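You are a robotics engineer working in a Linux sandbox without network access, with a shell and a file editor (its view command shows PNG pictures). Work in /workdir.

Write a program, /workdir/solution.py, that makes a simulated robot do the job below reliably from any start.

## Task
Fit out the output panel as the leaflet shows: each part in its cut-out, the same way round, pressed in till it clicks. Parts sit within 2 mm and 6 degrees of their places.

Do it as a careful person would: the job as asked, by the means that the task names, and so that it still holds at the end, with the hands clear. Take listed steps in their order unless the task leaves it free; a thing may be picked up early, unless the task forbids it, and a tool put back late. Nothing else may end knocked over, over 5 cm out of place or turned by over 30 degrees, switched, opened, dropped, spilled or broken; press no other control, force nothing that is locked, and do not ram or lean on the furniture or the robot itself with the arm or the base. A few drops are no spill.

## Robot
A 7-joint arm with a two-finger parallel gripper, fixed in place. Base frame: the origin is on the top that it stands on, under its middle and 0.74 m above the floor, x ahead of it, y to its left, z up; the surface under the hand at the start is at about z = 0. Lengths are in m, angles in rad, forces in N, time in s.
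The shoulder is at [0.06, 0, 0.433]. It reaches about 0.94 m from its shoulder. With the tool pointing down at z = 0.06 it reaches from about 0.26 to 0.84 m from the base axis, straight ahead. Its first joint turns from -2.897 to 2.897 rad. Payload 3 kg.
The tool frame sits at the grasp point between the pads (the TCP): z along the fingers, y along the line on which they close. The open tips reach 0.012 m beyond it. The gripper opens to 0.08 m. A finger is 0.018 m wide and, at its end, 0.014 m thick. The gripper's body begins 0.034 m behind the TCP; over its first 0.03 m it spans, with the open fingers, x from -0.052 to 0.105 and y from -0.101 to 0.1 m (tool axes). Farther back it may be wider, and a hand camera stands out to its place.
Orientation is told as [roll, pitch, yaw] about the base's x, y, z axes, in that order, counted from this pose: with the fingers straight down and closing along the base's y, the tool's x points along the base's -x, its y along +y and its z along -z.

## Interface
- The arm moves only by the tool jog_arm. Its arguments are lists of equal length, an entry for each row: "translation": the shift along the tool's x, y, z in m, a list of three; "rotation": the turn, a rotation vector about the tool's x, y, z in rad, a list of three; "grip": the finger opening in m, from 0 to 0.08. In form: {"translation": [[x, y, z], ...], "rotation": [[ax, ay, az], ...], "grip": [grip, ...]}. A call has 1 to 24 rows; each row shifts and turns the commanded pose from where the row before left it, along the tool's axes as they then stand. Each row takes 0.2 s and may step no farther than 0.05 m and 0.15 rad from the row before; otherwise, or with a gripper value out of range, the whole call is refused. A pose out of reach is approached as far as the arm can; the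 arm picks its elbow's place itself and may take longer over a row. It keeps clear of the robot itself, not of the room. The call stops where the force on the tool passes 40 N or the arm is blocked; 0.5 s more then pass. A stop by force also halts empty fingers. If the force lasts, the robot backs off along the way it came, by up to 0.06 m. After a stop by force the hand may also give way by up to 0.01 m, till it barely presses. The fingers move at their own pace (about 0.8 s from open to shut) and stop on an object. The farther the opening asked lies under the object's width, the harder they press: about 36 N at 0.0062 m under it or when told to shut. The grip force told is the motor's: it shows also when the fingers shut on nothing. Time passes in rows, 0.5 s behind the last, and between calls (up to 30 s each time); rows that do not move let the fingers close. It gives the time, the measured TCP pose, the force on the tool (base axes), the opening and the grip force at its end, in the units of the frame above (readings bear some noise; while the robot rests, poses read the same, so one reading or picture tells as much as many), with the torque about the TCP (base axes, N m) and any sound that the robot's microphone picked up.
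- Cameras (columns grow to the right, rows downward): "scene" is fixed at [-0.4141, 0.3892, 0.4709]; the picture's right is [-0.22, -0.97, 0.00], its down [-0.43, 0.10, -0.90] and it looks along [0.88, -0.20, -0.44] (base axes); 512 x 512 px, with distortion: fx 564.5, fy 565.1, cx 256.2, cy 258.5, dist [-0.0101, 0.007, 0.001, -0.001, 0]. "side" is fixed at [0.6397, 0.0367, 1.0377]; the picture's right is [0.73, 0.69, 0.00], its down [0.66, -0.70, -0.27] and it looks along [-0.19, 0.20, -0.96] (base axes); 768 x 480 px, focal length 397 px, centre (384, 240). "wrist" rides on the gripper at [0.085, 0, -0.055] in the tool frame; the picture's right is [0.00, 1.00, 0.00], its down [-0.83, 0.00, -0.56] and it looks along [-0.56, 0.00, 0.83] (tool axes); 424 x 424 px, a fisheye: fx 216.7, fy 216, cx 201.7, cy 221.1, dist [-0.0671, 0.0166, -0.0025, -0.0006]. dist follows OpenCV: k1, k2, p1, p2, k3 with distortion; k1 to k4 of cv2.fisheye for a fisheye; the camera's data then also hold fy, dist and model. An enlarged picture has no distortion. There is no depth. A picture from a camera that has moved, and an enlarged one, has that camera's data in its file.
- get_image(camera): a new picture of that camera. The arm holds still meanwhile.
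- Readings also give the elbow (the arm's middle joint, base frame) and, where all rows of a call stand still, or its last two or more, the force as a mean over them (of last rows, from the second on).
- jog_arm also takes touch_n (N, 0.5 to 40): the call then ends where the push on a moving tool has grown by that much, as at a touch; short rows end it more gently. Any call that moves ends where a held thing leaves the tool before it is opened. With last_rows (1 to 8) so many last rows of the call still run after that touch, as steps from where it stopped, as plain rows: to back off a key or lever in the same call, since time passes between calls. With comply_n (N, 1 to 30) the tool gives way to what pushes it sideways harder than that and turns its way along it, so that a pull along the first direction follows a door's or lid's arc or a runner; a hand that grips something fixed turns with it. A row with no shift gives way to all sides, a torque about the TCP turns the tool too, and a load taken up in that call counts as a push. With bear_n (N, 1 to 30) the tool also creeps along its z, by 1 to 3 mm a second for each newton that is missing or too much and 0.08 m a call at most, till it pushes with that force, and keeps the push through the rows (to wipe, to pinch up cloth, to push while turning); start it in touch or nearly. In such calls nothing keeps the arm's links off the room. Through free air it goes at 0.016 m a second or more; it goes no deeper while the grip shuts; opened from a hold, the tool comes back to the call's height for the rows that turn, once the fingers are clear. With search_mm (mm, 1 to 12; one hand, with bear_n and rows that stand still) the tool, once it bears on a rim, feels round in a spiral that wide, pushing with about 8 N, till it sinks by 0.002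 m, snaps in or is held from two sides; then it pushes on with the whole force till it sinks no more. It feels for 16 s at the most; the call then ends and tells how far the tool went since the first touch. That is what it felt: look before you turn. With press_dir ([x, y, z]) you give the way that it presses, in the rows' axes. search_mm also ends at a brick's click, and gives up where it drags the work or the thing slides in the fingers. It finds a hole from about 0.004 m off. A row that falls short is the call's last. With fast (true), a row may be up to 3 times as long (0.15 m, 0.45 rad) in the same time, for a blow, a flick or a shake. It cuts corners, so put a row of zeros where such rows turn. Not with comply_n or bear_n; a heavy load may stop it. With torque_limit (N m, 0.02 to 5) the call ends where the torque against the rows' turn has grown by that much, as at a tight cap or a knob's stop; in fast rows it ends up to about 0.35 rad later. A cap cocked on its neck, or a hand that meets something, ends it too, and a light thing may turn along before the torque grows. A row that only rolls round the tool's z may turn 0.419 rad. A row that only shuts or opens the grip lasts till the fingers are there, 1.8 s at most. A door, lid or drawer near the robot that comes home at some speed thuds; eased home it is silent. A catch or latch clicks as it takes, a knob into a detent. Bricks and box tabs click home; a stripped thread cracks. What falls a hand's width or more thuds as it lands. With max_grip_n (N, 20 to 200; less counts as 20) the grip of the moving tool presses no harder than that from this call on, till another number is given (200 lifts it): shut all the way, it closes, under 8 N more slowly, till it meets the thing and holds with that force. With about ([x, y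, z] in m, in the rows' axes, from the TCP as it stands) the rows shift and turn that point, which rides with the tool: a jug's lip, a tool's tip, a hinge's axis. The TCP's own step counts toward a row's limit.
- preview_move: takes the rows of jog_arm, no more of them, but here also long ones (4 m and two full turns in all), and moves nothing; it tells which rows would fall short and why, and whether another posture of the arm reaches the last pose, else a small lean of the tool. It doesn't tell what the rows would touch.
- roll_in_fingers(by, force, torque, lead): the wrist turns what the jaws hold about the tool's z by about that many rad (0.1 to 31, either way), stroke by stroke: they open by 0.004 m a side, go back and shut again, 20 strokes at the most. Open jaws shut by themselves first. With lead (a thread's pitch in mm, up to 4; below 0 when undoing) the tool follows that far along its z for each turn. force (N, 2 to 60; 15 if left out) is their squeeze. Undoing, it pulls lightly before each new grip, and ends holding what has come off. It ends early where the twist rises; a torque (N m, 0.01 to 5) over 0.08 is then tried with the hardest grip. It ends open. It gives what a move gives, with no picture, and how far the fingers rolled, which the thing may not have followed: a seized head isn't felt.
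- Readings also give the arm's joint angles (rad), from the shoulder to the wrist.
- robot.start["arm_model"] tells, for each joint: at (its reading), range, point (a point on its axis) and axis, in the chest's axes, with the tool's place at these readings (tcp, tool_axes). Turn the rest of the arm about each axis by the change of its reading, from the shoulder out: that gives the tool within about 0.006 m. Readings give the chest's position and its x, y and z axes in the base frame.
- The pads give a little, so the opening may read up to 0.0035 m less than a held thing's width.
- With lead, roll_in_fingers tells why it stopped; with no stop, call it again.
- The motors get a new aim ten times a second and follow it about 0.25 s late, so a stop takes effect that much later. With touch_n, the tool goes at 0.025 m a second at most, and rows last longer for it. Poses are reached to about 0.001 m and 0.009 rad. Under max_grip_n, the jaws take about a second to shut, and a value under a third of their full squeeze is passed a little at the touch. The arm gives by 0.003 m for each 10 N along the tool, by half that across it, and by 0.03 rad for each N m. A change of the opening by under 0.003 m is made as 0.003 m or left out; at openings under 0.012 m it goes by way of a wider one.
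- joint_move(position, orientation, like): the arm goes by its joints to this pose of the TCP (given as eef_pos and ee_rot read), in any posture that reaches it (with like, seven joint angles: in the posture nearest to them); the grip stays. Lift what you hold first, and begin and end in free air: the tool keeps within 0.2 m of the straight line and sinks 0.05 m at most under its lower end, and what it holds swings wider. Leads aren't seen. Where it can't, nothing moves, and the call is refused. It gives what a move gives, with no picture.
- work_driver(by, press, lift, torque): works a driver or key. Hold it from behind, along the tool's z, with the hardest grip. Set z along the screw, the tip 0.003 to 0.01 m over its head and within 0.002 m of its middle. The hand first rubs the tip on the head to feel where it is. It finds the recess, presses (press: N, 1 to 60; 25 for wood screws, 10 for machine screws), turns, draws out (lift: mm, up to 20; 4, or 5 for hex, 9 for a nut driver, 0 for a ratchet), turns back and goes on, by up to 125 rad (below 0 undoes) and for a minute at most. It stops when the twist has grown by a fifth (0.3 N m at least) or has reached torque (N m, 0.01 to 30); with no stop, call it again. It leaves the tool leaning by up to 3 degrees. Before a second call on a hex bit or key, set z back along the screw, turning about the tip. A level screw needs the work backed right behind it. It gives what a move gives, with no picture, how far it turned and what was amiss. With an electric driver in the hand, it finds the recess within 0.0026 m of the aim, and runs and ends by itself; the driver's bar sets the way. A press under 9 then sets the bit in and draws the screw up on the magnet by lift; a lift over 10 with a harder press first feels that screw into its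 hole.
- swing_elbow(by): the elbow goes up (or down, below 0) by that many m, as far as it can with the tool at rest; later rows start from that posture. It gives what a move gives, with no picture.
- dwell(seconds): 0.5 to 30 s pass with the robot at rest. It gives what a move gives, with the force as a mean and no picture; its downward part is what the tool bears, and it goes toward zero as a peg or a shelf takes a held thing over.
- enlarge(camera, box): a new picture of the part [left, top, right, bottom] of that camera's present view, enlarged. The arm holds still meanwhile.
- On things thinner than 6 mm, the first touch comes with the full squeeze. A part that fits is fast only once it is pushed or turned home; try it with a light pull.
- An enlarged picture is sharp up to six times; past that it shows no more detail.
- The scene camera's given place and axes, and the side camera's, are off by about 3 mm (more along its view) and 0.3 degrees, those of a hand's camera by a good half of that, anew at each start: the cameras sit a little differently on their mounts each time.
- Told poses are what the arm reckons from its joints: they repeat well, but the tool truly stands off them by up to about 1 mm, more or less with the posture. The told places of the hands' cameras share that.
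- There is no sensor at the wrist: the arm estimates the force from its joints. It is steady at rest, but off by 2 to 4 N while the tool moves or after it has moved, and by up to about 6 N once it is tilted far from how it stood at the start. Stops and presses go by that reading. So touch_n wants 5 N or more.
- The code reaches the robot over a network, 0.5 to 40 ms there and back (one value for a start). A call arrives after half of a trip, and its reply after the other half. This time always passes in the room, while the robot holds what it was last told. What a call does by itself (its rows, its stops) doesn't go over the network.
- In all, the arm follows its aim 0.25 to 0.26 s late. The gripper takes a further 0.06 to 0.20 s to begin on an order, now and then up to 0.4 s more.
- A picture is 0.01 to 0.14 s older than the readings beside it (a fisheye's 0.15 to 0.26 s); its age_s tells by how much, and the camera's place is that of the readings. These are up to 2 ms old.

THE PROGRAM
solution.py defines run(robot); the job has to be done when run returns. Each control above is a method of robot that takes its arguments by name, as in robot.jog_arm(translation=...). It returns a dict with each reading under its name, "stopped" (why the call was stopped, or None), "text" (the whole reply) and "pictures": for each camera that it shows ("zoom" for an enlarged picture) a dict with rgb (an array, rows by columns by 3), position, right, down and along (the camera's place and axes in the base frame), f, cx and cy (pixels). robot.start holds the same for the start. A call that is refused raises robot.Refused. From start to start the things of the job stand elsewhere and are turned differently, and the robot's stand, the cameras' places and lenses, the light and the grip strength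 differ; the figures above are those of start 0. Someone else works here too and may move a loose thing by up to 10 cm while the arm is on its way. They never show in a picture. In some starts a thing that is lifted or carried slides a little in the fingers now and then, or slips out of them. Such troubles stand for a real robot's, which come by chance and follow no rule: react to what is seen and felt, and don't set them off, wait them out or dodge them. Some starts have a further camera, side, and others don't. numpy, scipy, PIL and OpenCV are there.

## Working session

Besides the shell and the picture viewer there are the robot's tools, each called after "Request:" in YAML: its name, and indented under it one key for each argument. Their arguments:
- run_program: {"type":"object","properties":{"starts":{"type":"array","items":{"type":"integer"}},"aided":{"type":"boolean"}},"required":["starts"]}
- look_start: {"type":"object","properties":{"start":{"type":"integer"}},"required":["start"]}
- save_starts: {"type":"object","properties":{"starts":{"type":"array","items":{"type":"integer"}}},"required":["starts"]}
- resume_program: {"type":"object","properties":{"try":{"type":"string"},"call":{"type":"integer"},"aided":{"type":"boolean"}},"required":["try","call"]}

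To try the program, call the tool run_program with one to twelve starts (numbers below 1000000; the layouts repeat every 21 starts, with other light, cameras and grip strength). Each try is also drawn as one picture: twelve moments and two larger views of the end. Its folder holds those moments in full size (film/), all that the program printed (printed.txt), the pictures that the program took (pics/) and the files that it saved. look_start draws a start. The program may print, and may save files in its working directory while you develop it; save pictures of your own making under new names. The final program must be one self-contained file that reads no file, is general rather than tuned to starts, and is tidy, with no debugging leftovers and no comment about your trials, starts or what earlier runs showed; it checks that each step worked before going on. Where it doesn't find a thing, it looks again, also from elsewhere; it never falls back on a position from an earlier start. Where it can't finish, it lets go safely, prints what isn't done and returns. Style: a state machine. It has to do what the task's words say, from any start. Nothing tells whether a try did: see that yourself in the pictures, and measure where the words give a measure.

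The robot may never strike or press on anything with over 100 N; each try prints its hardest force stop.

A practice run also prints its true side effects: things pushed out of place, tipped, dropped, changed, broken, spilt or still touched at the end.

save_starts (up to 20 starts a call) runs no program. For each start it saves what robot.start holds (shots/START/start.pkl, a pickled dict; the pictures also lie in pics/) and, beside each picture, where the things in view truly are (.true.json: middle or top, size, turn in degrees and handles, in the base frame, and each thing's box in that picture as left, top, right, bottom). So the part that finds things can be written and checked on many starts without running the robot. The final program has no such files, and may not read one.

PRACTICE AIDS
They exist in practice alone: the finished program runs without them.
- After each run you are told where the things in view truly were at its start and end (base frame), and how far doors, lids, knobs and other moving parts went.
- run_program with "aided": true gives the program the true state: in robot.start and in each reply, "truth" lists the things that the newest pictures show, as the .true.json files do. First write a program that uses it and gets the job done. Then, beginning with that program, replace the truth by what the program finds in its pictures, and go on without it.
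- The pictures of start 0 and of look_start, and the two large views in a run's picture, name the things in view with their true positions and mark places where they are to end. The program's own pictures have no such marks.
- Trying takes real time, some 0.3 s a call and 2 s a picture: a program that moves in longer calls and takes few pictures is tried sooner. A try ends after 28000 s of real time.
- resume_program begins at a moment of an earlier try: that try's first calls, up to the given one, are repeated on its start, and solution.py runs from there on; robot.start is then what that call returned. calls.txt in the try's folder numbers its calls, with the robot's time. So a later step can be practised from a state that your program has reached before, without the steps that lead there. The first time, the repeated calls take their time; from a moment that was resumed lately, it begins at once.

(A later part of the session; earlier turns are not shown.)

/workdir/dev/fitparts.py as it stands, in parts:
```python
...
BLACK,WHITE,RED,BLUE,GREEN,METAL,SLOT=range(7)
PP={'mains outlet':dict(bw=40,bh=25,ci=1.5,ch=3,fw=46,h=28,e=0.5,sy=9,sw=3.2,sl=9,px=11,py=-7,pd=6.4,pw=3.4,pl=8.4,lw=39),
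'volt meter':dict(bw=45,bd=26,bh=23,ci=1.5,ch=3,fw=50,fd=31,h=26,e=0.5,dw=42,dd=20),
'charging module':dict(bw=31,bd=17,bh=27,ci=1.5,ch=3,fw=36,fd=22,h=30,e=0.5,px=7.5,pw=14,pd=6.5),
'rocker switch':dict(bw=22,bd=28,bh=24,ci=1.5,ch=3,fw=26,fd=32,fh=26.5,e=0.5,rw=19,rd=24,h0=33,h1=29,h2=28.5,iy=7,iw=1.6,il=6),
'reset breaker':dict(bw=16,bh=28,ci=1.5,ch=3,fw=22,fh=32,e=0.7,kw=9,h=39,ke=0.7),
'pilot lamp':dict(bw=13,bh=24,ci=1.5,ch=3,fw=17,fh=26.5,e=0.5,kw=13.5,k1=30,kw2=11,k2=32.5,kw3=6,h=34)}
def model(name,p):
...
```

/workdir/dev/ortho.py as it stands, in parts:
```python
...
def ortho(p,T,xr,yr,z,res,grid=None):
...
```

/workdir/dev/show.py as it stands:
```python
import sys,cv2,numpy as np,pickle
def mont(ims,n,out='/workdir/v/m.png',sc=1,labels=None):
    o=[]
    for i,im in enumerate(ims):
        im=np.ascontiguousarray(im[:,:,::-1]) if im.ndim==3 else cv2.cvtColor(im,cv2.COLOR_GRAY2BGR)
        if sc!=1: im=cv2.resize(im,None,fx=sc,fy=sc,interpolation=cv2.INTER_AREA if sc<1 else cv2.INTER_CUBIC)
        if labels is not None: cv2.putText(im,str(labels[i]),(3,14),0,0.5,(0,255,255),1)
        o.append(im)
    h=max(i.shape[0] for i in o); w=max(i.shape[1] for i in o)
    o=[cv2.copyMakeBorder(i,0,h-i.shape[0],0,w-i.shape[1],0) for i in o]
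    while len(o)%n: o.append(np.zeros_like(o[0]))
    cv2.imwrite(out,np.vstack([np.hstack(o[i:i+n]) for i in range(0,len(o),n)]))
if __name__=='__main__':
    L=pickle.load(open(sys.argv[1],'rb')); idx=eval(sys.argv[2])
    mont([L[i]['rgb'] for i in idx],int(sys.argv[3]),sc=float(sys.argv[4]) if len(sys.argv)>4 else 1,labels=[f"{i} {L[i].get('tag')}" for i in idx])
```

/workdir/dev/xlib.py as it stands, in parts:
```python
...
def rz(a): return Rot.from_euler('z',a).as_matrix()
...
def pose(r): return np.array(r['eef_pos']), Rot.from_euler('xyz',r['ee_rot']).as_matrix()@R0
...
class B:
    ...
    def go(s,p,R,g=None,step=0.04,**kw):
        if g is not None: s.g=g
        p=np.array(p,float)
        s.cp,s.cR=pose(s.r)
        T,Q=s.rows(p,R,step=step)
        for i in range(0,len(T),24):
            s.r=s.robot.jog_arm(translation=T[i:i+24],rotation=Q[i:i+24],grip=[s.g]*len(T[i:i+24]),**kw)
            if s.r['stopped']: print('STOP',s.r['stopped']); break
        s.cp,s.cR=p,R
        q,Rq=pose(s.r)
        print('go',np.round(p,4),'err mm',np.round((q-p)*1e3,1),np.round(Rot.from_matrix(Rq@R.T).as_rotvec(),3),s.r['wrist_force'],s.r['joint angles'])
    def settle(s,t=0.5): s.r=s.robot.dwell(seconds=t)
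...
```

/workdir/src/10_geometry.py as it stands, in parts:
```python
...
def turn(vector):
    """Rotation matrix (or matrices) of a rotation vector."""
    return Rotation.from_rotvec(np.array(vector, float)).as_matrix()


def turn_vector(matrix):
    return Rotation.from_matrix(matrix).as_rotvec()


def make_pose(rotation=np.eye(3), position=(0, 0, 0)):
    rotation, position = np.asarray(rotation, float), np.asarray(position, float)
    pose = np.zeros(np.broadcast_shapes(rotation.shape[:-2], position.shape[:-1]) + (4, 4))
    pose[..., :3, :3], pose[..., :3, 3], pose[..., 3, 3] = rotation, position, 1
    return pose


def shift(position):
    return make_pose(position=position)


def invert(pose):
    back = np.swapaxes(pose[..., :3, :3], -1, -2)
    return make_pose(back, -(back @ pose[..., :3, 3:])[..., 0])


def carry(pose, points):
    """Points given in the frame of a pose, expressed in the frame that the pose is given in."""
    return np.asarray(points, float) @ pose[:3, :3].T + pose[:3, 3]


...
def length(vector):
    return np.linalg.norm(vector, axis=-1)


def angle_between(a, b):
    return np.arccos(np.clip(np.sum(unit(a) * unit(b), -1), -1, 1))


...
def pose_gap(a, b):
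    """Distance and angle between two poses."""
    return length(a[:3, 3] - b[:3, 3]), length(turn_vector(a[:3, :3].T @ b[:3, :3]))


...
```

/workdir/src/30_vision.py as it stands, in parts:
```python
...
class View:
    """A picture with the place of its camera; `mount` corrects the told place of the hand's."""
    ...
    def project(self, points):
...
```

View /workdir/v/m.png

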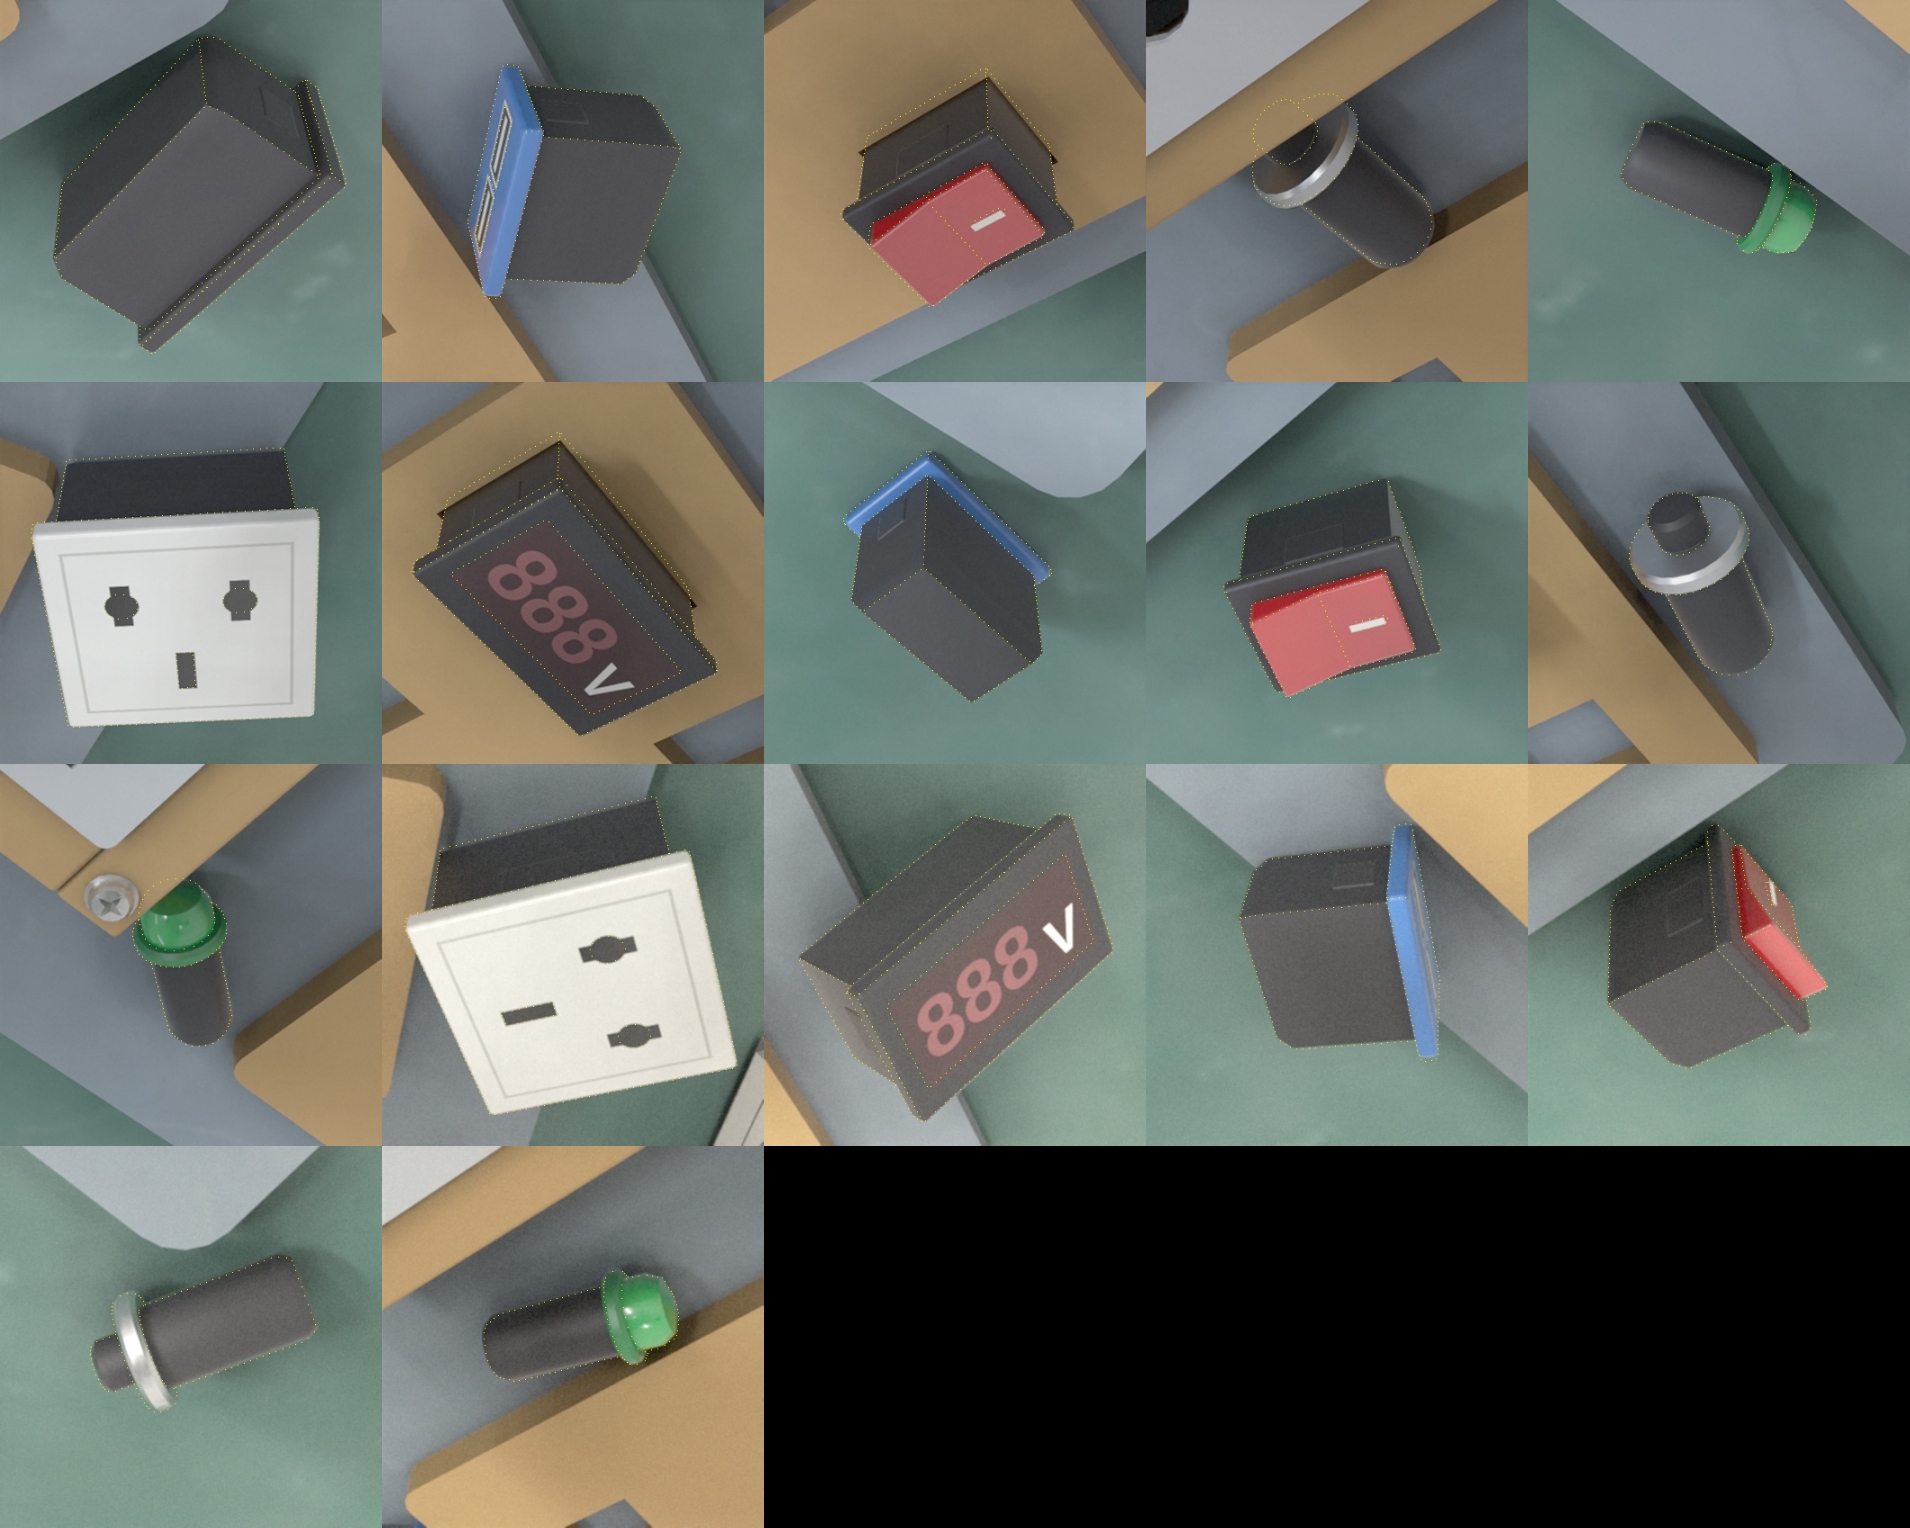

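```bash
cd /workdir; cat > dev/t1.py <<'EOF'
import sys; sys.path.insert(0,'/workdir/dev')
from ortho import *
ims=[]
for s in (3,5,4):
    d=pickle.load(open(f'shots/{s}/start.pkl','rb'))
    ims.append(ortho(d['pictures']['side'],(np.eye(3),np.zeros(3)),(-0.3,0.3),(-0.3,0.3),0.1,0.001,0.05))
import json
for s,c,yaw in ((1,(0.505,0.19),0),(5,(0.187,0.456),45),(4,(0.491,-0.081),-45)):
    d=pickle.load(open(f'shots/{s}/start.pkl','rb'))
    ims.append(ortho(d['pictures']['side'],(rz(np.radians(yaw)),np.array([*c,0])),(-0.8,1.0),(-0.6,0.6),0.0,0.003,0.2))
mont(ims,3)
EOF
python3 dev/t1.py; python3 -c "
import pickle,sys
sys.path.insert(0,'dev')
from show import mont
ims=[]
for s in (23,25,26,28,29,30,32,34,36,37,38,39):
    d=pickle.load(open(f'shots/{s}/start.pkl','rb')); ims.append(d['pictures']['scene']['rgb']); print(s,list(d['pictures']))
mont(ims,4,'v/m2.png',sc=0.85,labels=(23,25,26,28,29,30,32,34,36,37,38,39))
"
```

```text
23 ['scene', 'wrist', 'side']
25 ['scene', 'wrist', 'side']
26 ['scene', 'wrist', 'side']
28 ['scene', 'wrist', 'side']
29 ['scene', 'wrist', 'side']
30 ['scene', 'wrist', 'side']
32 ['scene', 'wrist', 'side']
34 ['scene', 'wrist', 'side']
36 ['scene', 'wrist', 'side']
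37 ['scene', 'wrist', 'side']
38 ['scene', 'wrist', 'side']
39 ['scene', 'wrist', 'side']
```

View /workdir/v/m.png

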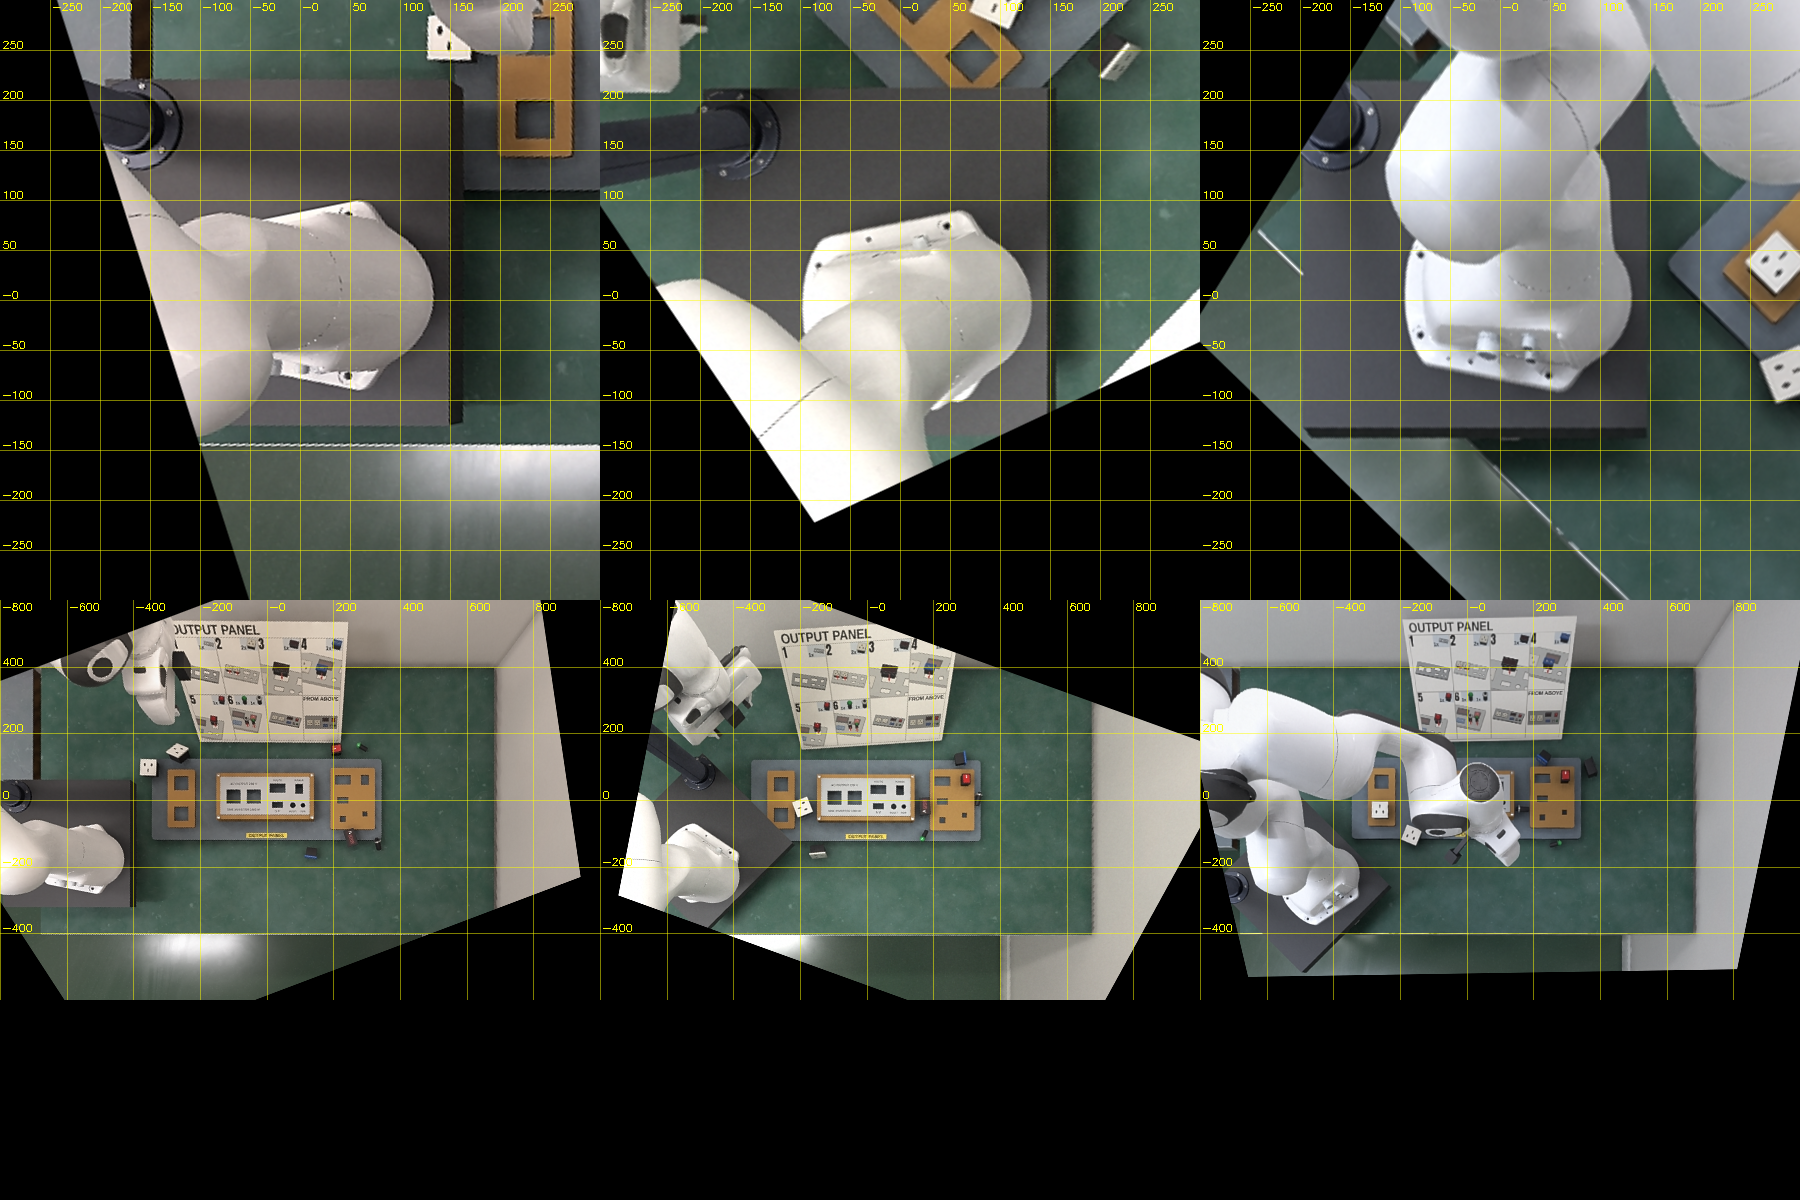

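View /workdir/v/m2.png

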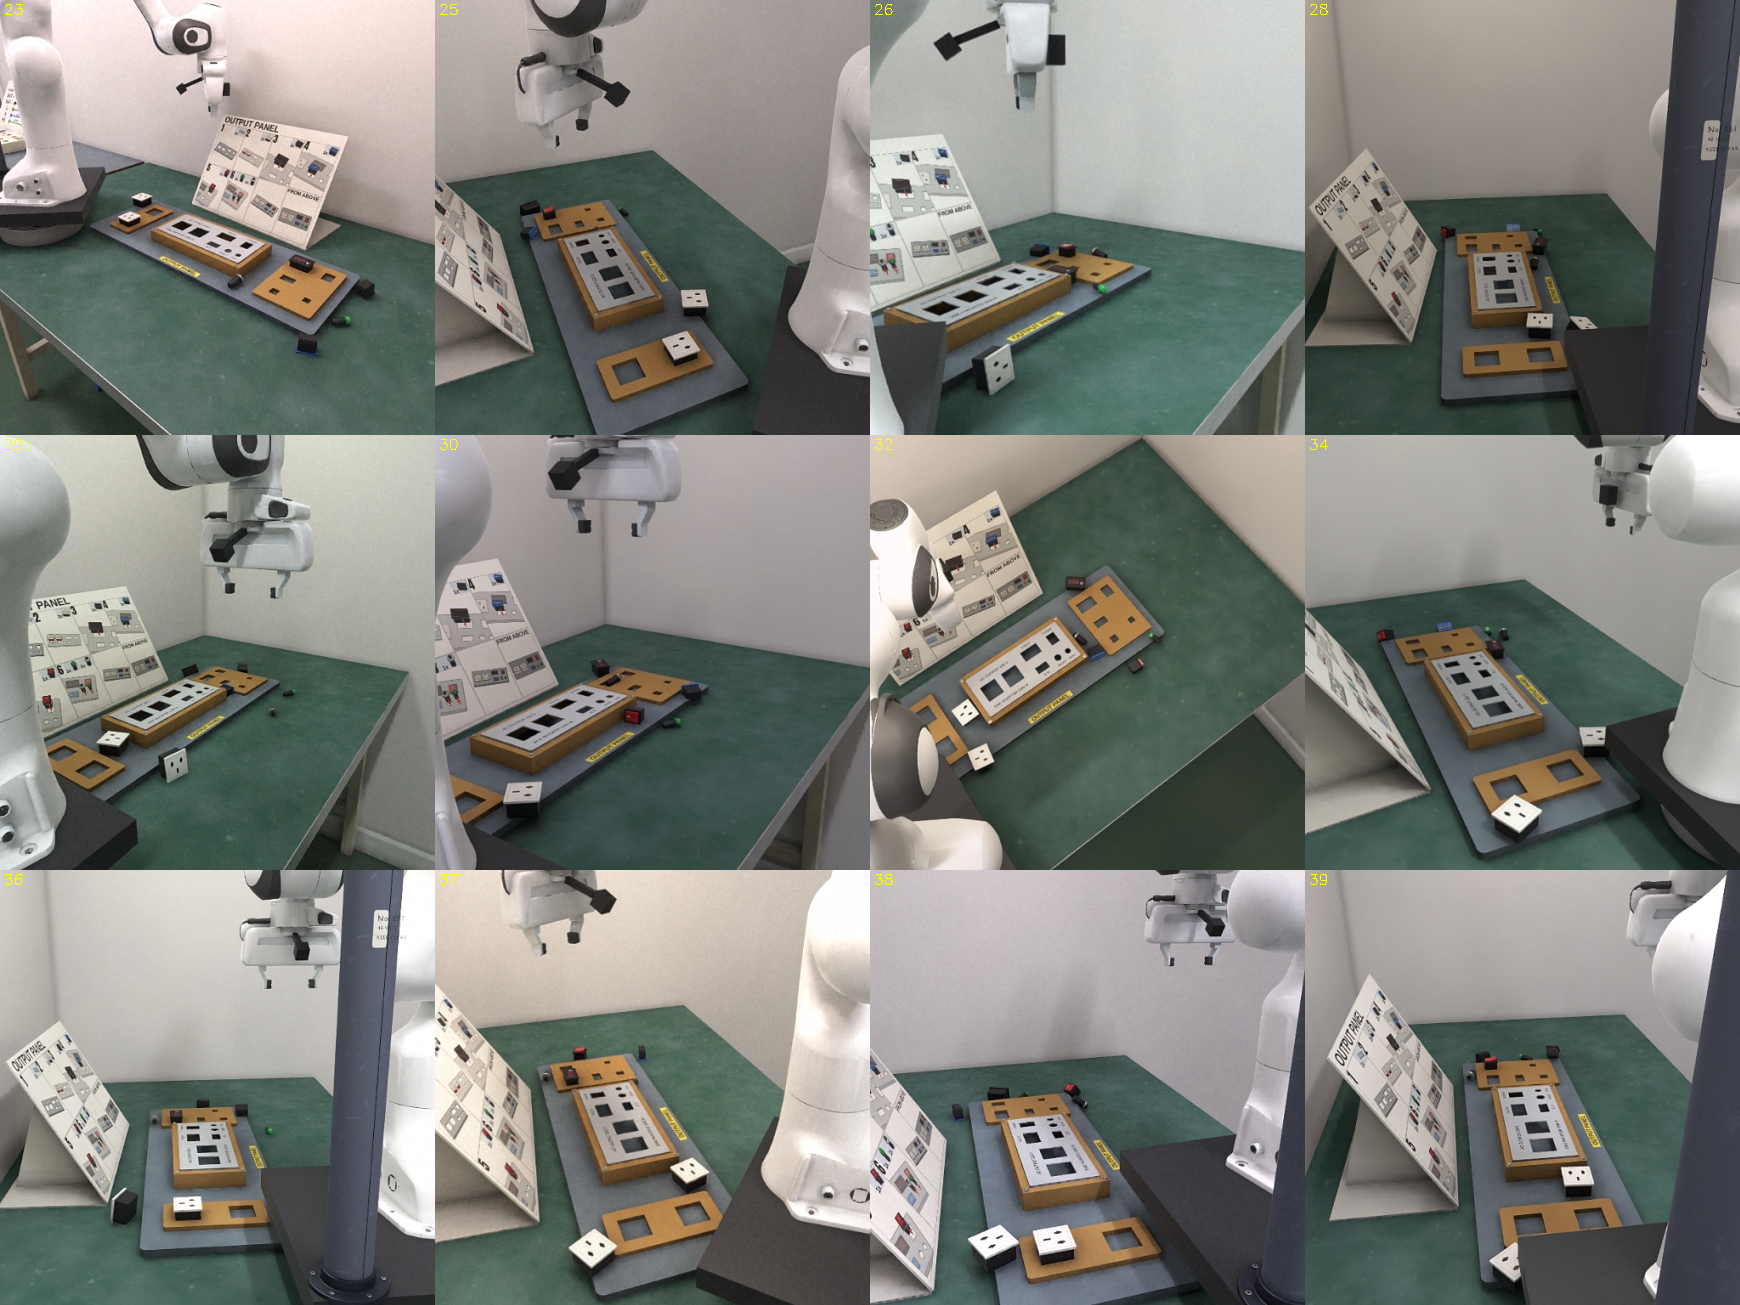

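```bash
cd /workdir; cat > src/40_arm.py <<'EOF'
# ---------------------------------------------------------------------------------------------
# The arm: kinematics and bulk
# ---------------------------------------------------------------------------------------------

SHOULDER = np.array([0.06, 0, 0.433])
UPPER_ARM = np.array([0.0825, 0, 0.316])
FOREARM = np.array([-0.0825, 0, 0.384])
WRIST_TO_TOOL = np.array([-0.088, 0, 0.207])
JOINT_RANGE = np.array([[-2.862, 2.862], [-1.727, 1.727], [-2.862, 2.862], [0.105, 3.036],
                        [-2.862, 2.862], [-0.575, 3.124], [-3.647, 2.076]])
TOOL_DOWN = np.diag([-1.0, 1, -1])
CAMERA_IN_TOOL = make_pose(turn(-0.5983 * Y) @ turn(np.pi / 2 * Z), [0.085, 0, -0.055])
FULL_OPENING = 0.08


def about_y(angle):
    c, s, one, zero = np.cos(angle), np.sin(angle), np.ones_like(angle), np.zeros_like(angle)
    return np.stack([c, zero, s, zero, one, zero, -s, zero, c], -1).reshape(np.shape(angle) + (3, 3))


def about_z(angle):
    c, s, one, zero = np.cos(angle), np.sin(angle), np.ones_like(angle), np.zeros_like(angle)
    return np.stack([c, -s, zero, s, c, zero, zero, zero, one], -1).reshape(np.shape(angle) + (3, 3))


def link_poses(joints):
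    """Poses of the forearm (at the wrist), the wrist housing and the tool."""
    q = np.moveaxis(np.asarray(joints, float), -1, 0)
    upper = about_z(q[0]) @ about_y(q[1]) @ about_z(q[2])
    lower = upper @ about_y(q[3])
    wrist = SHOULDER + upper @ UPPER_ARM + lower @ FOREARM
    forearm = lower @ about_z(q[4])
    housing = forearm @ about_y(q[5])
    tool = make_pose(housing @ about_z(q[6]), wrist + housing @ WRIST_TO_TOOL)
    return make_pose(forearm, wrist), make_pose(housing, wrist), tool


def tool_pose(joints):
    return link_poses(joints)[2]


def postures(tools, margin=0.08, spare=3 * MM):
    """All postures (n x m x 7) for n tool poses, over a sweep of the last joint; NaN where none.

    The joints keep `margin` from their stops, and the arm stays `spare` short of full stretch.
    """
    rotation, position = tools[:, None, :3, :3], tools[:, None, :3, 3]
    to_shoulder = ((SHOULDER - position)[..., None, :] @ rotation)[..., 0, :]
    sweep = np.r_[np.arange(-12, 13) * 0.1, np.arange(1.4, 4.95, 0.2)]
    q7 = -np.arctan2(to_shoulder[..., 1], to_shoulder[..., 0]) + sweep
    q7 = (q7 - JOINT_RANGE[6].mean() + np.pi) % (2 * np.pi) - np.pi + JOINT_RANGE[6].mean()
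    housing = rotation @ about_z(-q7)
    back = ((SHOULDER - position)[..., None, :] @ housing)[..., 0, :] + WRIST_TO_TOOL
    a, b = length(UPPER_ARM), length(FOREARM)
    span = np.where(length(back) < a + b - spare, length(back), np.nan)
    with np.errstate(invalid='ignore'):
        q4 = np.arccos((span ** 2 - a * a - b * b) / (2 * a * b)) + angle_between(UPPER_ARM, FOREARM)
        seen = -about_y(-q4) @ UPPER_ARM - FOREARM
        lean = np.arcsin(-back[..., 1] / seen[..., 0])
    found = []
    for q5 in (lean, np.where(lean > 0, np.pi, -np.pi) - lean):
        q6 = np.arctan2(np.cos(q5) * seen[..., 0], seen[..., 2]) - np.arctan2(back[..., 0], back[..., 2])
        q6 = (q6 + np.pi / 2) % (2 * np.pi) - np.pi / 2
        upper = housing @ about_y(-q6) @ about_z(-q5) @ about_y(-q4)
        sign = np.where(upper[..., 2, 0] > 0, -1.0, 1.0)
        q1 = np.arctan2(sign * upper[..., 1, 2], sign * upper[..., 0, 2])
        q2 = sign * np.arccos(np.clip(upper[..., 2, 2], -1, 1))
        q3 = np.arctan2(sign * upper[..., 2, 1], -sign * upper[..., 2, 0])
        found.append(np.stack([q1, q2, q3, q4, q5, q6, q7], -1))
    found = np.concatenate(found, 1)
    inside = ((found > JOINT_RANGE[:, 0] + margin) & (found < JOINT_RANGE[:, 1] - margin)).all(-1)
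    return np.where(inside[..., None], found, np.nan)


def awkwardness(joints):
    """How far a posture is from elbow up with every joint well inside its range."""
    room = np.minimum(joints - JOINT_RANGE[:, 0], JOINT_RANGE[:, 1] - joints)
    return (0.6 * joints[..., 2] ** 2 + 0.15 * joints[..., 4] ** 2
            + 3 * np.sum(np.maximum(0.4 - room, 0) ** 2, -1))


@dataclass
class Boxes:
    """Oriented boxes: poses (... x k x 4 x 4) and half sizes (k x 3)."""
    poses: np.ndarray
    halves: np.ndarray

    @staticmethod
    def of(*ranges):
        """Boxes along the axes, each from its three ranges in mm."""
        ranges = np.array(ranges, float) * MM
        return Boxes(shift(ranges.mean(2)), np.abs(ranges[..., 1] - ranges[..., 0]) / 2)

    @staticmethod
    def join(items):
        return Boxes(np.concatenate([b.poses for b in items], -3), np.vstack([b.halves for b in items]))

    def at(self, pose):
        return Boxes(pose[..., None, :, :] @ self.poses, self.halves)

    def grown(self, by):
        return Boxes(self.poses, self.halves + by)


def clearance(movers, fixed, cap=0.03):
    """For each of n sets of moving boxes, its least gap to the fixed ones (up to `cap`)."""
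    back = invert(fixed.poses)
    middles = np.einsum('fij,nkj->nkfi', back[:, :3], movers.poses[..., :, 3])
    outside = length(np.maximum(np.abs(middles) - fixed.halves, 0))
    n, k, f = np.nonzero(outside < length(movers.halves)[:, None] + cap)
    axes, offset = back[f, :3, :3] @ movers.poses[n, k, :3, :3], middles[n, k, f]
    a, b, size = fixed.halves[f], movers.halves[k], np.abs(axes)
    gap = np.maximum(
        length(np.maximum(np.abs(offset) - a - np.einsum('pij,pj->pi', size, b), 0)),
        length(np.maximum(np.abs(np.einsum('pij,pi->pj', axes, offset)) - b
                          - np.einsum('pij,pi->pj', size, a), 0)))
    gap[gap == 0] = -1
    depth = np.maximum((np.abs(offset) - a - np.einsum('pij,pj->pi', size, b)).max(1),
                       (np.abs(np.einsum('pij,pi->pj', axes, offset)) - b
                        - np.einsum('pij,pi->pj', size, a)).max(1))
    gap = np.maximum(gap, depth)
    near = np.flatnonzero(gap < cap)
    axes, size, offset, a, b = axes[near], size[near], offset[near], a[near], b[near]
    for i in range(3):
        i1, i2 = (i + 1) % 3, (i + 2) % 3
        reach = (a[:, i1, None] * size[:, i2] + a[:, i2, None] * size[:, i1]
                 + np.roll(b, -1, 1) * np.roll(size[:, i], -2, 1)
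                 + np.roll(b, -2, 1) * np.roll(size[:, i], -1, 1))
        apart = np.abs(offset[:, i2, None] * axes[:, i1] - offset[:, i1, None] * axes[:, i2])
        norm = np.sqrt(np.maximum(1 - axes[:, i] ** 2, 0))
        crossed = np.where(norm > 0.02, (apart - reach) / np.maximum(norm, 0.02), -1)
        gap[near] = np.maximum(gap[near], crossed.max(1))
    least = np.full(len(movers.poses), cap)
    np.minimum.at(least, n, gap)
    return least


def finger_boxes(opening):
    """Both fingers at an opening, in the tool's frame."""
    g = opening / MM / 2
    parts = [((-6.5, 6.5), (g, g + 14), (0, 12)), ((-9, 9), (g, g + 14), (-7, 9.5)),
             ((-9.5, 9.5), (g + 5, g + 21), (-16, -7)), ((-10.5, 10.5), (g + 10, g + 26), (-34, -16))]
    return Boxes.of(*parts, *[(x, (-y[1], -y[0]), z) for x, y, z in parts])


HAND_BOXES = Boxes.join([
    Boxes.of(((-20, 20), (-104, 104), (-104, -34)),       # body
             ((-53, -20), (-17, 17), (-98, -54)),         # box at the back
             ((-46, 46), (-46, 46), (-156, -98)),         # flange
             ((-27, 27), (-112, 112), (-146, -98)),       # grip and cable
             ((20, 90), (-6, 6), (-104, -72))),           # camera stalk
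    Boxes.of(((-14, 14), (-14, 14), (-27, 1))).at(CAMERA_IN_TOOL)])
HOUSING_BOXES = Boxes.of(((-132, -44), (-46, 46), (-82, 51)), ((-60, 48), (-56, 56), (-50, 50)))
FOREARM_BOXES = Boxes.of(((-50, 50), (20, 130), (-170, 52)), ((-58, 58), (-58, 110), (-400, -170)))
STAND_BOXES = Boxes.of(((-200, 150), (-130, 220), (69, 100)),         # plate
                       ((-115, 115), (-115, 115), (0, 70)),           # pedestal
                       ((-100, 133), (-90, 90), (100, 240)),          # foot of the arm
                       ((-10, 130), (-70, 70), (240, 360)),           # first link
                       ((-205, -115), (125, 215), (100, 1200)))       # post


def arm_boxes(joints):
    forearm, housing, _ = link_poses(joints)
    return Boxes.join([FOREARM_BOXES.at(forearm), HOUSING_BOXES.at(housing)])
EOF
cat > dev/t2.py <<'EOF'
import sys,pickle; sys.path.insert(0,'/workdir/dev')
from show import mont
for f in ('00_head','10_geometry','40_arm','30_vision'): exec(open(f'/workdir/src/{f}.py').read())
np.set_printoptions(suppress=True,precision=4,linewidth=150)
L=pickle.load(open('runs/005_start4/log.pkl','rb'))+pickle.load(open('runs/004_start4/log.pkl','rb'))
E=[]
for p in L:
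    r=p['reading']; T=make_pose(Rotation.from_euler('xyz',r['ee_rot']).as_matrix()@TOOL_DOWN,r['eef_pos']); F=tool_pose(r['joint angles'])
    e=list((F[:3,3]-T[:3,3])*1e3)+list(turn_vector(T[:3,:3].T@F[:3,:3])*1e3)
    if p['cam']=='wrist':
        W=View(p).tool; e+=list((invert(T)@W)[:3,3]*1e3)+list(turn_vector(T[:3,:3].T@W[:3,:3])*1e3); E.append(e)
print(np.mean(E,0),np.std(E,0))
Q=postures(T[None])[0]; ok=~np.isnan(Q[:,0]); print(ok.sum(),np.abs(tool_pose(Q[ok])-T).max(),Q[ok][np.argmin(length(Q[ok]-r['joint angles']))],r['joint angles'])
def wire(im,v,B,col):
    for P,h in zip(B.poses,B.halves):
        c=np.array([[i,j,k] for i in(-1,1) for j in (-1,1) for k in (-1,1)])*h; u=v.project(carry(P,c))
        for a in range(8):
            for b in (1,2,4):
                if not a&b: cv2.line(im,tuple((u[a]*16).astype(int)),tuple((u[a|b]*16).astype(int)),col,1,cv2.LINE_AA,4)
def drawarm(p,r):
    v=View(p); im=p['rgb'].copy(); T=make_pose(Rotation.from_euler('xyz',r['ee_rot']).as_matrix()@TOOL_DOWN,r['eef_pos'])
    wire(im,v,HAND_BOXES.at(T),(255,0,0)); wire(im,v,finger_boxes(r['opening']).at(T),(0,200,0)); wire(im,v,arm_boxes(r['joint angles']),(0,0,255)); wire(im,v,STAND_BOXES,(255,255,0)); return im
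if __name__=='__main__':
  ims=[drawarm(L[i],L[i]['reading']) for i in (0,6,10,14)]
  for s,c in ((23,'scene'),(4,'scene'),(34,'scene'),(2,'side')):
    d=pickle.load(open(f'shots/{s}/start.pkl','rb')); ims.append(drawarm(d['pictures'][c],d)[:,:512])
  mont(ims,4,sc=0.95)
EOF
python3 dev/t2.py
```

```text
[ 0.0723 -0.0936 -0.0381 -0.2341  0.1394 -0.1903 -0.3844 -0.6634  0.1417 -0.583   0.0359 -0.6253] [0.4953 0.4803 0.3963 1.0891 0.9484 1.3859 0.18   0.177  0.1931 1.7435 1.0697 0.6366]
24 6.127910678888071e-16 [ 0.1595  0.2928 -0.4529  2.6174  1.4056  0.4279  0.7431] [-0.04, 0.271, -0.257, 2.621, 1.365, 0.374, 0.757]
```

View /workdir/v/m.png

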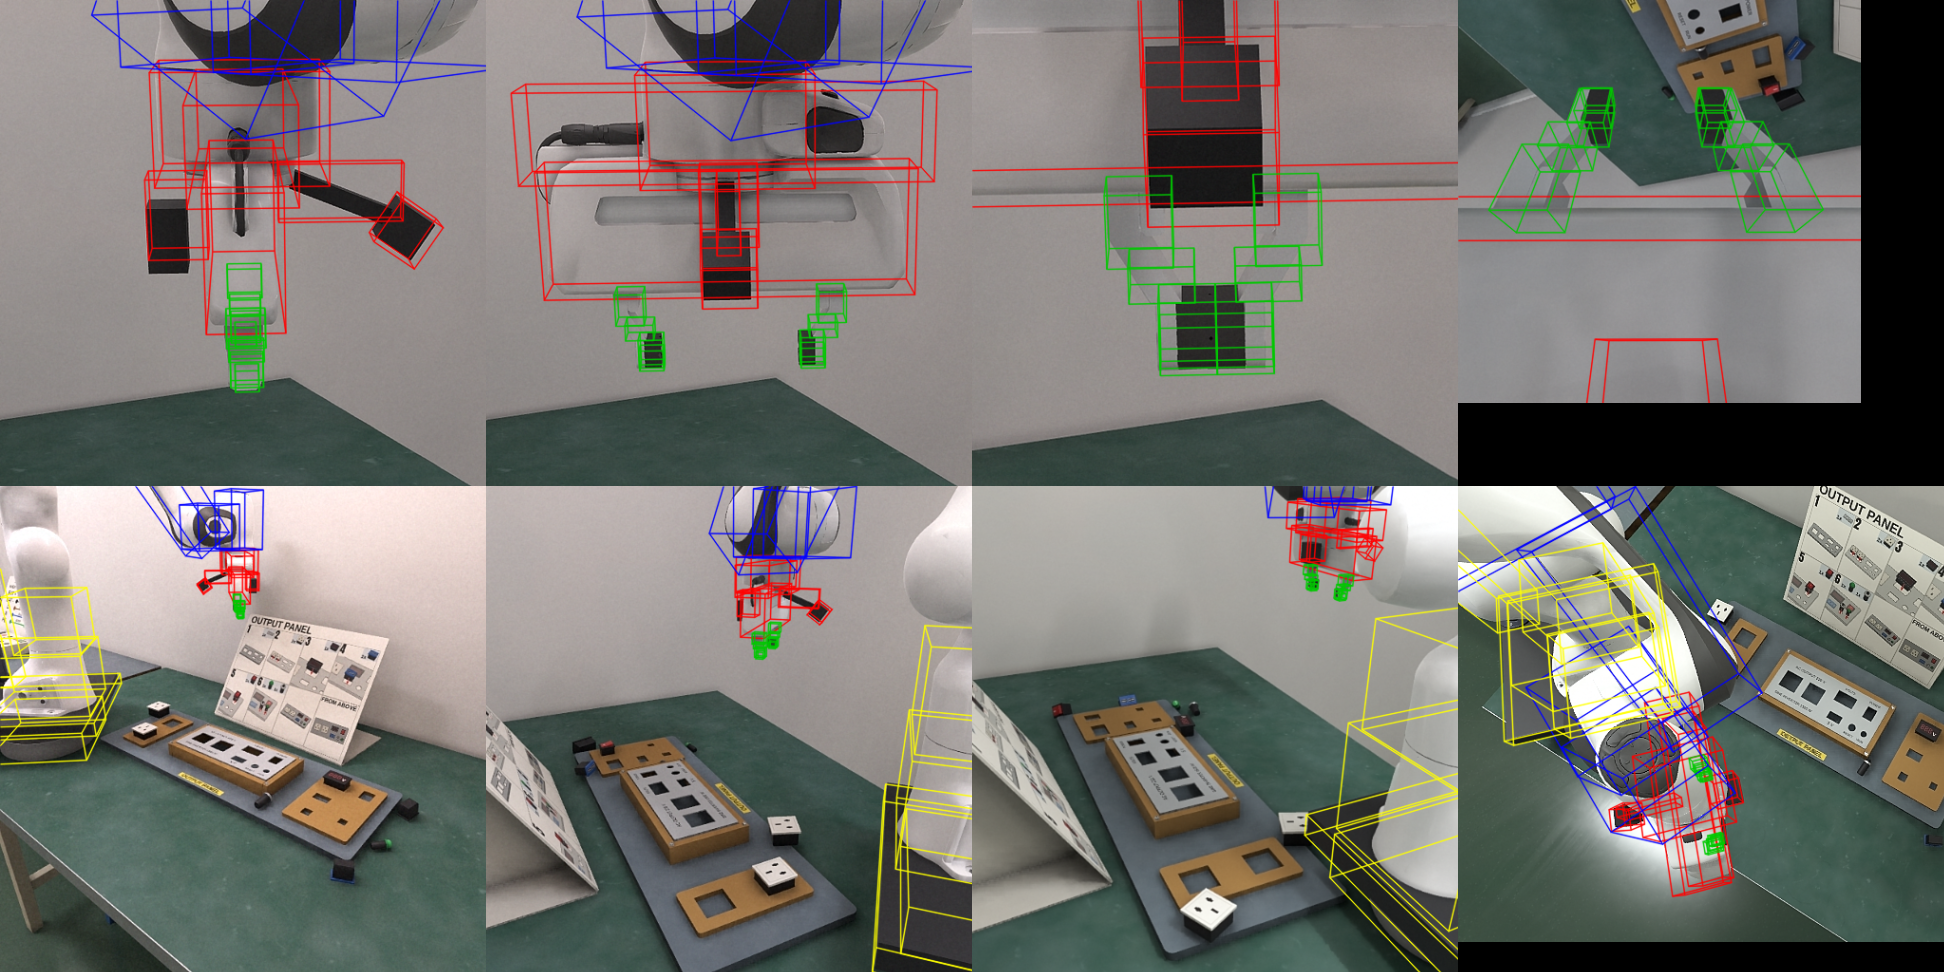

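```bash
cd /workdir; sed -i 's/((-53, -20), (-17, 17), (-98, -54)),         # box/((-53, -20), (-17, 17), (-94, -43)),         # box/' src/40_arm.py
cat > dev/x2.py <<'EOF'
import sys,pickle,time; sys.path.insert(0,'/workdir/dev')
for f in ('00_head','10_geometry','40_arm','30_vision'): exec(open(f'/workdir/src/{f}.py').read())
np.set_printoptions(suppress=True,precision=4,linewidth=150)
LOG=open('log.txt','w',buffering=1)
def log(*a): print(*a,file=LOG)
class A:
    def __init__(s,robot):
        s.robot=robot; s.take(robot.start); s.aim=s.pose; s.g=0.08; s.pics=[]; s.fish=View(robot.start['pictures']['wrist'])
    def take(s,r):
        s.r=r; s.pose=make_pose(Rotation.from_euler('xyz',r['ee_rot']).as_matrix()@TOOL_DOWN,r['eef_pos']); s.q=np.array(r['joint angles'])
    def rep(s,tag):
        r=s.r; extra={k:v for k,v in r.items() if k not in('text','pictures','truth','time_s','eef_pos','ee_rot','wrist_force','wrist_torque','opening','grasp_force','joint angles','elbow','chest position','chest axes',"joints allow a turn about the tool's z of") and v is not None}
        log(tag,r['time_s'],r['eef_pos'],'err',np.round((s.pose[:3,3]-s.aim[:3,3])*1e3,1),np.round(turn_vector(s.pose[:3,:3]@s.aim[:3,:3].T),3),'F',r['wrist_force'],'op',r['opening'],r['grasp_force'],extra)
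    def line(s,G,g=None,step=0.04,hold=0,**kw):
        if g is not None: s.g=g
        d,a=pose_gap(s.aim,G); n=int(max(1,np.ceil(d/step),np.ceil(a/0.14))); rv=turn_vector(s.aim[:3,:3].T@G[:3,:3])/n
        T=[((s.aim[:3,:3]@turn(rv*i)).T@(G[:3,3]-s.aim[:3,3])/n).tolist() for i in range(n)]+[[0,0,0]]*hold; Q=[rv.tolist()]*n+[[0,0,0]]*hold
        for i in range(0,len(T),24):
            s.take(s.robot.jog_arm(translation=T[i:i+24],rotation=Q[i:i+24],grip=[s.g]*len(T[i:i+24]),**kw))
            if s.r['stopped']: break
        s.aim=G; s.rep('line')
        if s.r['stopped'] or 'bear_n' in kw: s.aim=s.pose
    def swing(s,G,like=None):
        if like is None:
            Q=postures(G[None])[0]; c=awkwardness(Q)+0.05*np.sum((Q-s.q)**2,1); like=Q[np.nanargmin(c)]
        t=time.time(); q0=s.q
        try: s.take(s.robot.joint_move(position=G[:3,3].tolist(),orientation=Rotation.from_matrix(G[:3,:3]@TOOL_DOWN).as_euler('xyz').tolist(),like=like.tolist()))
        except s.robot.Refused as e: log('REFUSED',e); return False
        s.aim=G; s.rep('swing'); log('    real',round(time.time()-t,2),'maxdq',np.abs(like-q0).max().round(2),'like',like,'got-like',s.q-like); return True
    def settle(s,t=0.5): s.take(s.robot.dwell(seconds=t))
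    def look(s,P,rad,tag=None):
        f=s.fish; f.pose=s.pose@CAMERA_IN_TOOL; u=f.project(np.array(P)); h=max(20,rad/length(P-f.eye)*f.focal[0])
        r=s.robot.enlarge(camera='wrist',box=[int(x) for x in np.clip([u[0]-h,u[1]-h,u[0]+h,u[1]+h],0,424)]); p=r['pictures']['zoom']; p['tag']=tag; p['reading']={k:v for k,v in s.r.items() if k!='pictures'}; p['truth']=r.get('truth'); s.pics.append(p); pickle.dump(s.pics,open('log.pkl','wb')); return p
def down(yaw,p,pitch=0): return make_pose(turn(Z*yaw*DEG)@TOOL_DOWN@turn(Y*pitch*DEG),p)
EOF
cat > solution.py <<'EOF'
import sys; sys.path.insert(0,'/workdir/dev')
from x2 import *
def run(robot):
    a=A(robot); pal=make_pose(turn(-45*DEG*Z),[0.4915,-0.0815,0]); P=lambda *p:carry(pal,p)
    up=lambda G,h:shift(Z*h)@G
    def truth(n): log([ (t['centre'],t['yaw'],t['tilt']) for t in a.pics[-1]['truth'] if t['name']==n])
    def press(p,yaw,top):
        G=down(yaw,P(p[0],p[1],top+0.012+0.006)); a.line(up(G,0.02),0.0,hold=4); a.line(G); a.rep('pre')
        a.line(up(G,-0.025),step=0.002,touch_n=30); log(a.r['text']); a.settle(); a.rep('after')
        a.line(up(G,0.07),0.08,hold=4); a.look(P(p[0],p[1],0.05),0.04,'pressed')
    # outlet
    G=down(-67,[0.296,-0.054,0.046]); a.swing(up(G,0.08)); a.look(np.array([0.296,-0.054,0.03]),0.04,'pre'); a.line(G,0.06,step=0.02); a.line(G,0.0,max_grip_n=30); a.line(up(G,0.08),step=0.02)
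    a.settle(); a.look(carry(a.pose,[0,0,0.018]),0.036,'held'); truth('mains outlet')
    G=down(-45,P(-0.09,-0.002,0.046-0.014+0.048)); a.swing(up(G,0.04)); a.line(up(G,0.004),step=0.01); a.settle(); a.look(carry(a.pose,[0,0,0.022]),0.04,'hover'); truth('mains outlet')
    a.line(up(G,-0.017),step=0.002,touch_n=8); a.look(carry(a.pose,[0,0,0.018]),0.04,'in'); truth('mains outlet')
    a.line(a.aim,0.056,hold=2);a.look(carry(a.pose,[0,0,0.018]),0.04,'open'); truth('mains outlet')
    a.line(up(G,0.02)); press((-0.09,-0.002),-45,0.06); truth('mains outlet')
    # rocker
    G=down(-45,[0.735,-0.247,0.044]); a.swing(up(G,0.08)); a.line(G,0.04,step=0.02); a.line(G,0.0); a.line(up(G,0.08),step=0.02)
    a.settle(); a.look(carry(a.pose,[0,0,0.014]),0.03,'held'); truth('rocker switch')
    G=down(-45,P(0.098+0.001,0.02,0.044-0.014+0.048)); a.swing(up(G,0.04)); a.line(up(G,0.004),step=0.01); a.settle(); a.look(carry(a.pose,[0,0,0.02]),0.035,'hover'); truth('rocker switch')
    a.line(up(G,-0.015),step=0.002,touch_n=8); a.look(carry(a.pose,[0,0,0.018]),0.035,'in'); truth('rocker switch')
    a.line(a.aim,0.042,hold=2);a.look(carry(a.pose,[0,0,0.018]),0.035,'open'); truth('rocker switch')
    a.line(up(G,0.03)); press((0.098,0.02),-45,0.066); truth('rocker switch')
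    # lamp, tilted
    pose=[p for s,n,p in pickle.load(open('/workdir/dev/poses.pkl','rb')) if s==4 and n=='pilot lamp'][0]; log(pose)
    zp=pose[:3,2]; yaw=np.degrees(np.arctan2(-zp[1],-zp[0]))+180; c=carry(pose,[0,0,0.0255]); log(yaw)
    G=down(yaw,c,-45); G=G@shift([0,0,-0.002]); G[2,3]=max(G[2,3],0.0145); log(G)
    a.swing(up(G,0.10)); a.line(up(G,0.04),0.03); a.look(c,0.035,'pre'); a.line(G,step=0.005,touch_n=8); a.line(a.aim,0.0); a.line(up(G,0.10),step=0.02)
    a.settle(); a.look(carry(a.pose,[0,0,0.005]),0.035,'held'); truth('pilot lamp')
    # fine positioning
    rng=np.random.default_rng(0); G=a.aim
    for i in range(10):
        a.line(shift(rng.normal(size=3)*0.003)@G,hold=1)
    for i in range(8):
        a.line(shift([0.0002*i,0,0.005])@G); a.line(shift([0.0002*i,0,0.0])@G,step=0.002); log(a.q)
EOF
```

```text
(no output)
```

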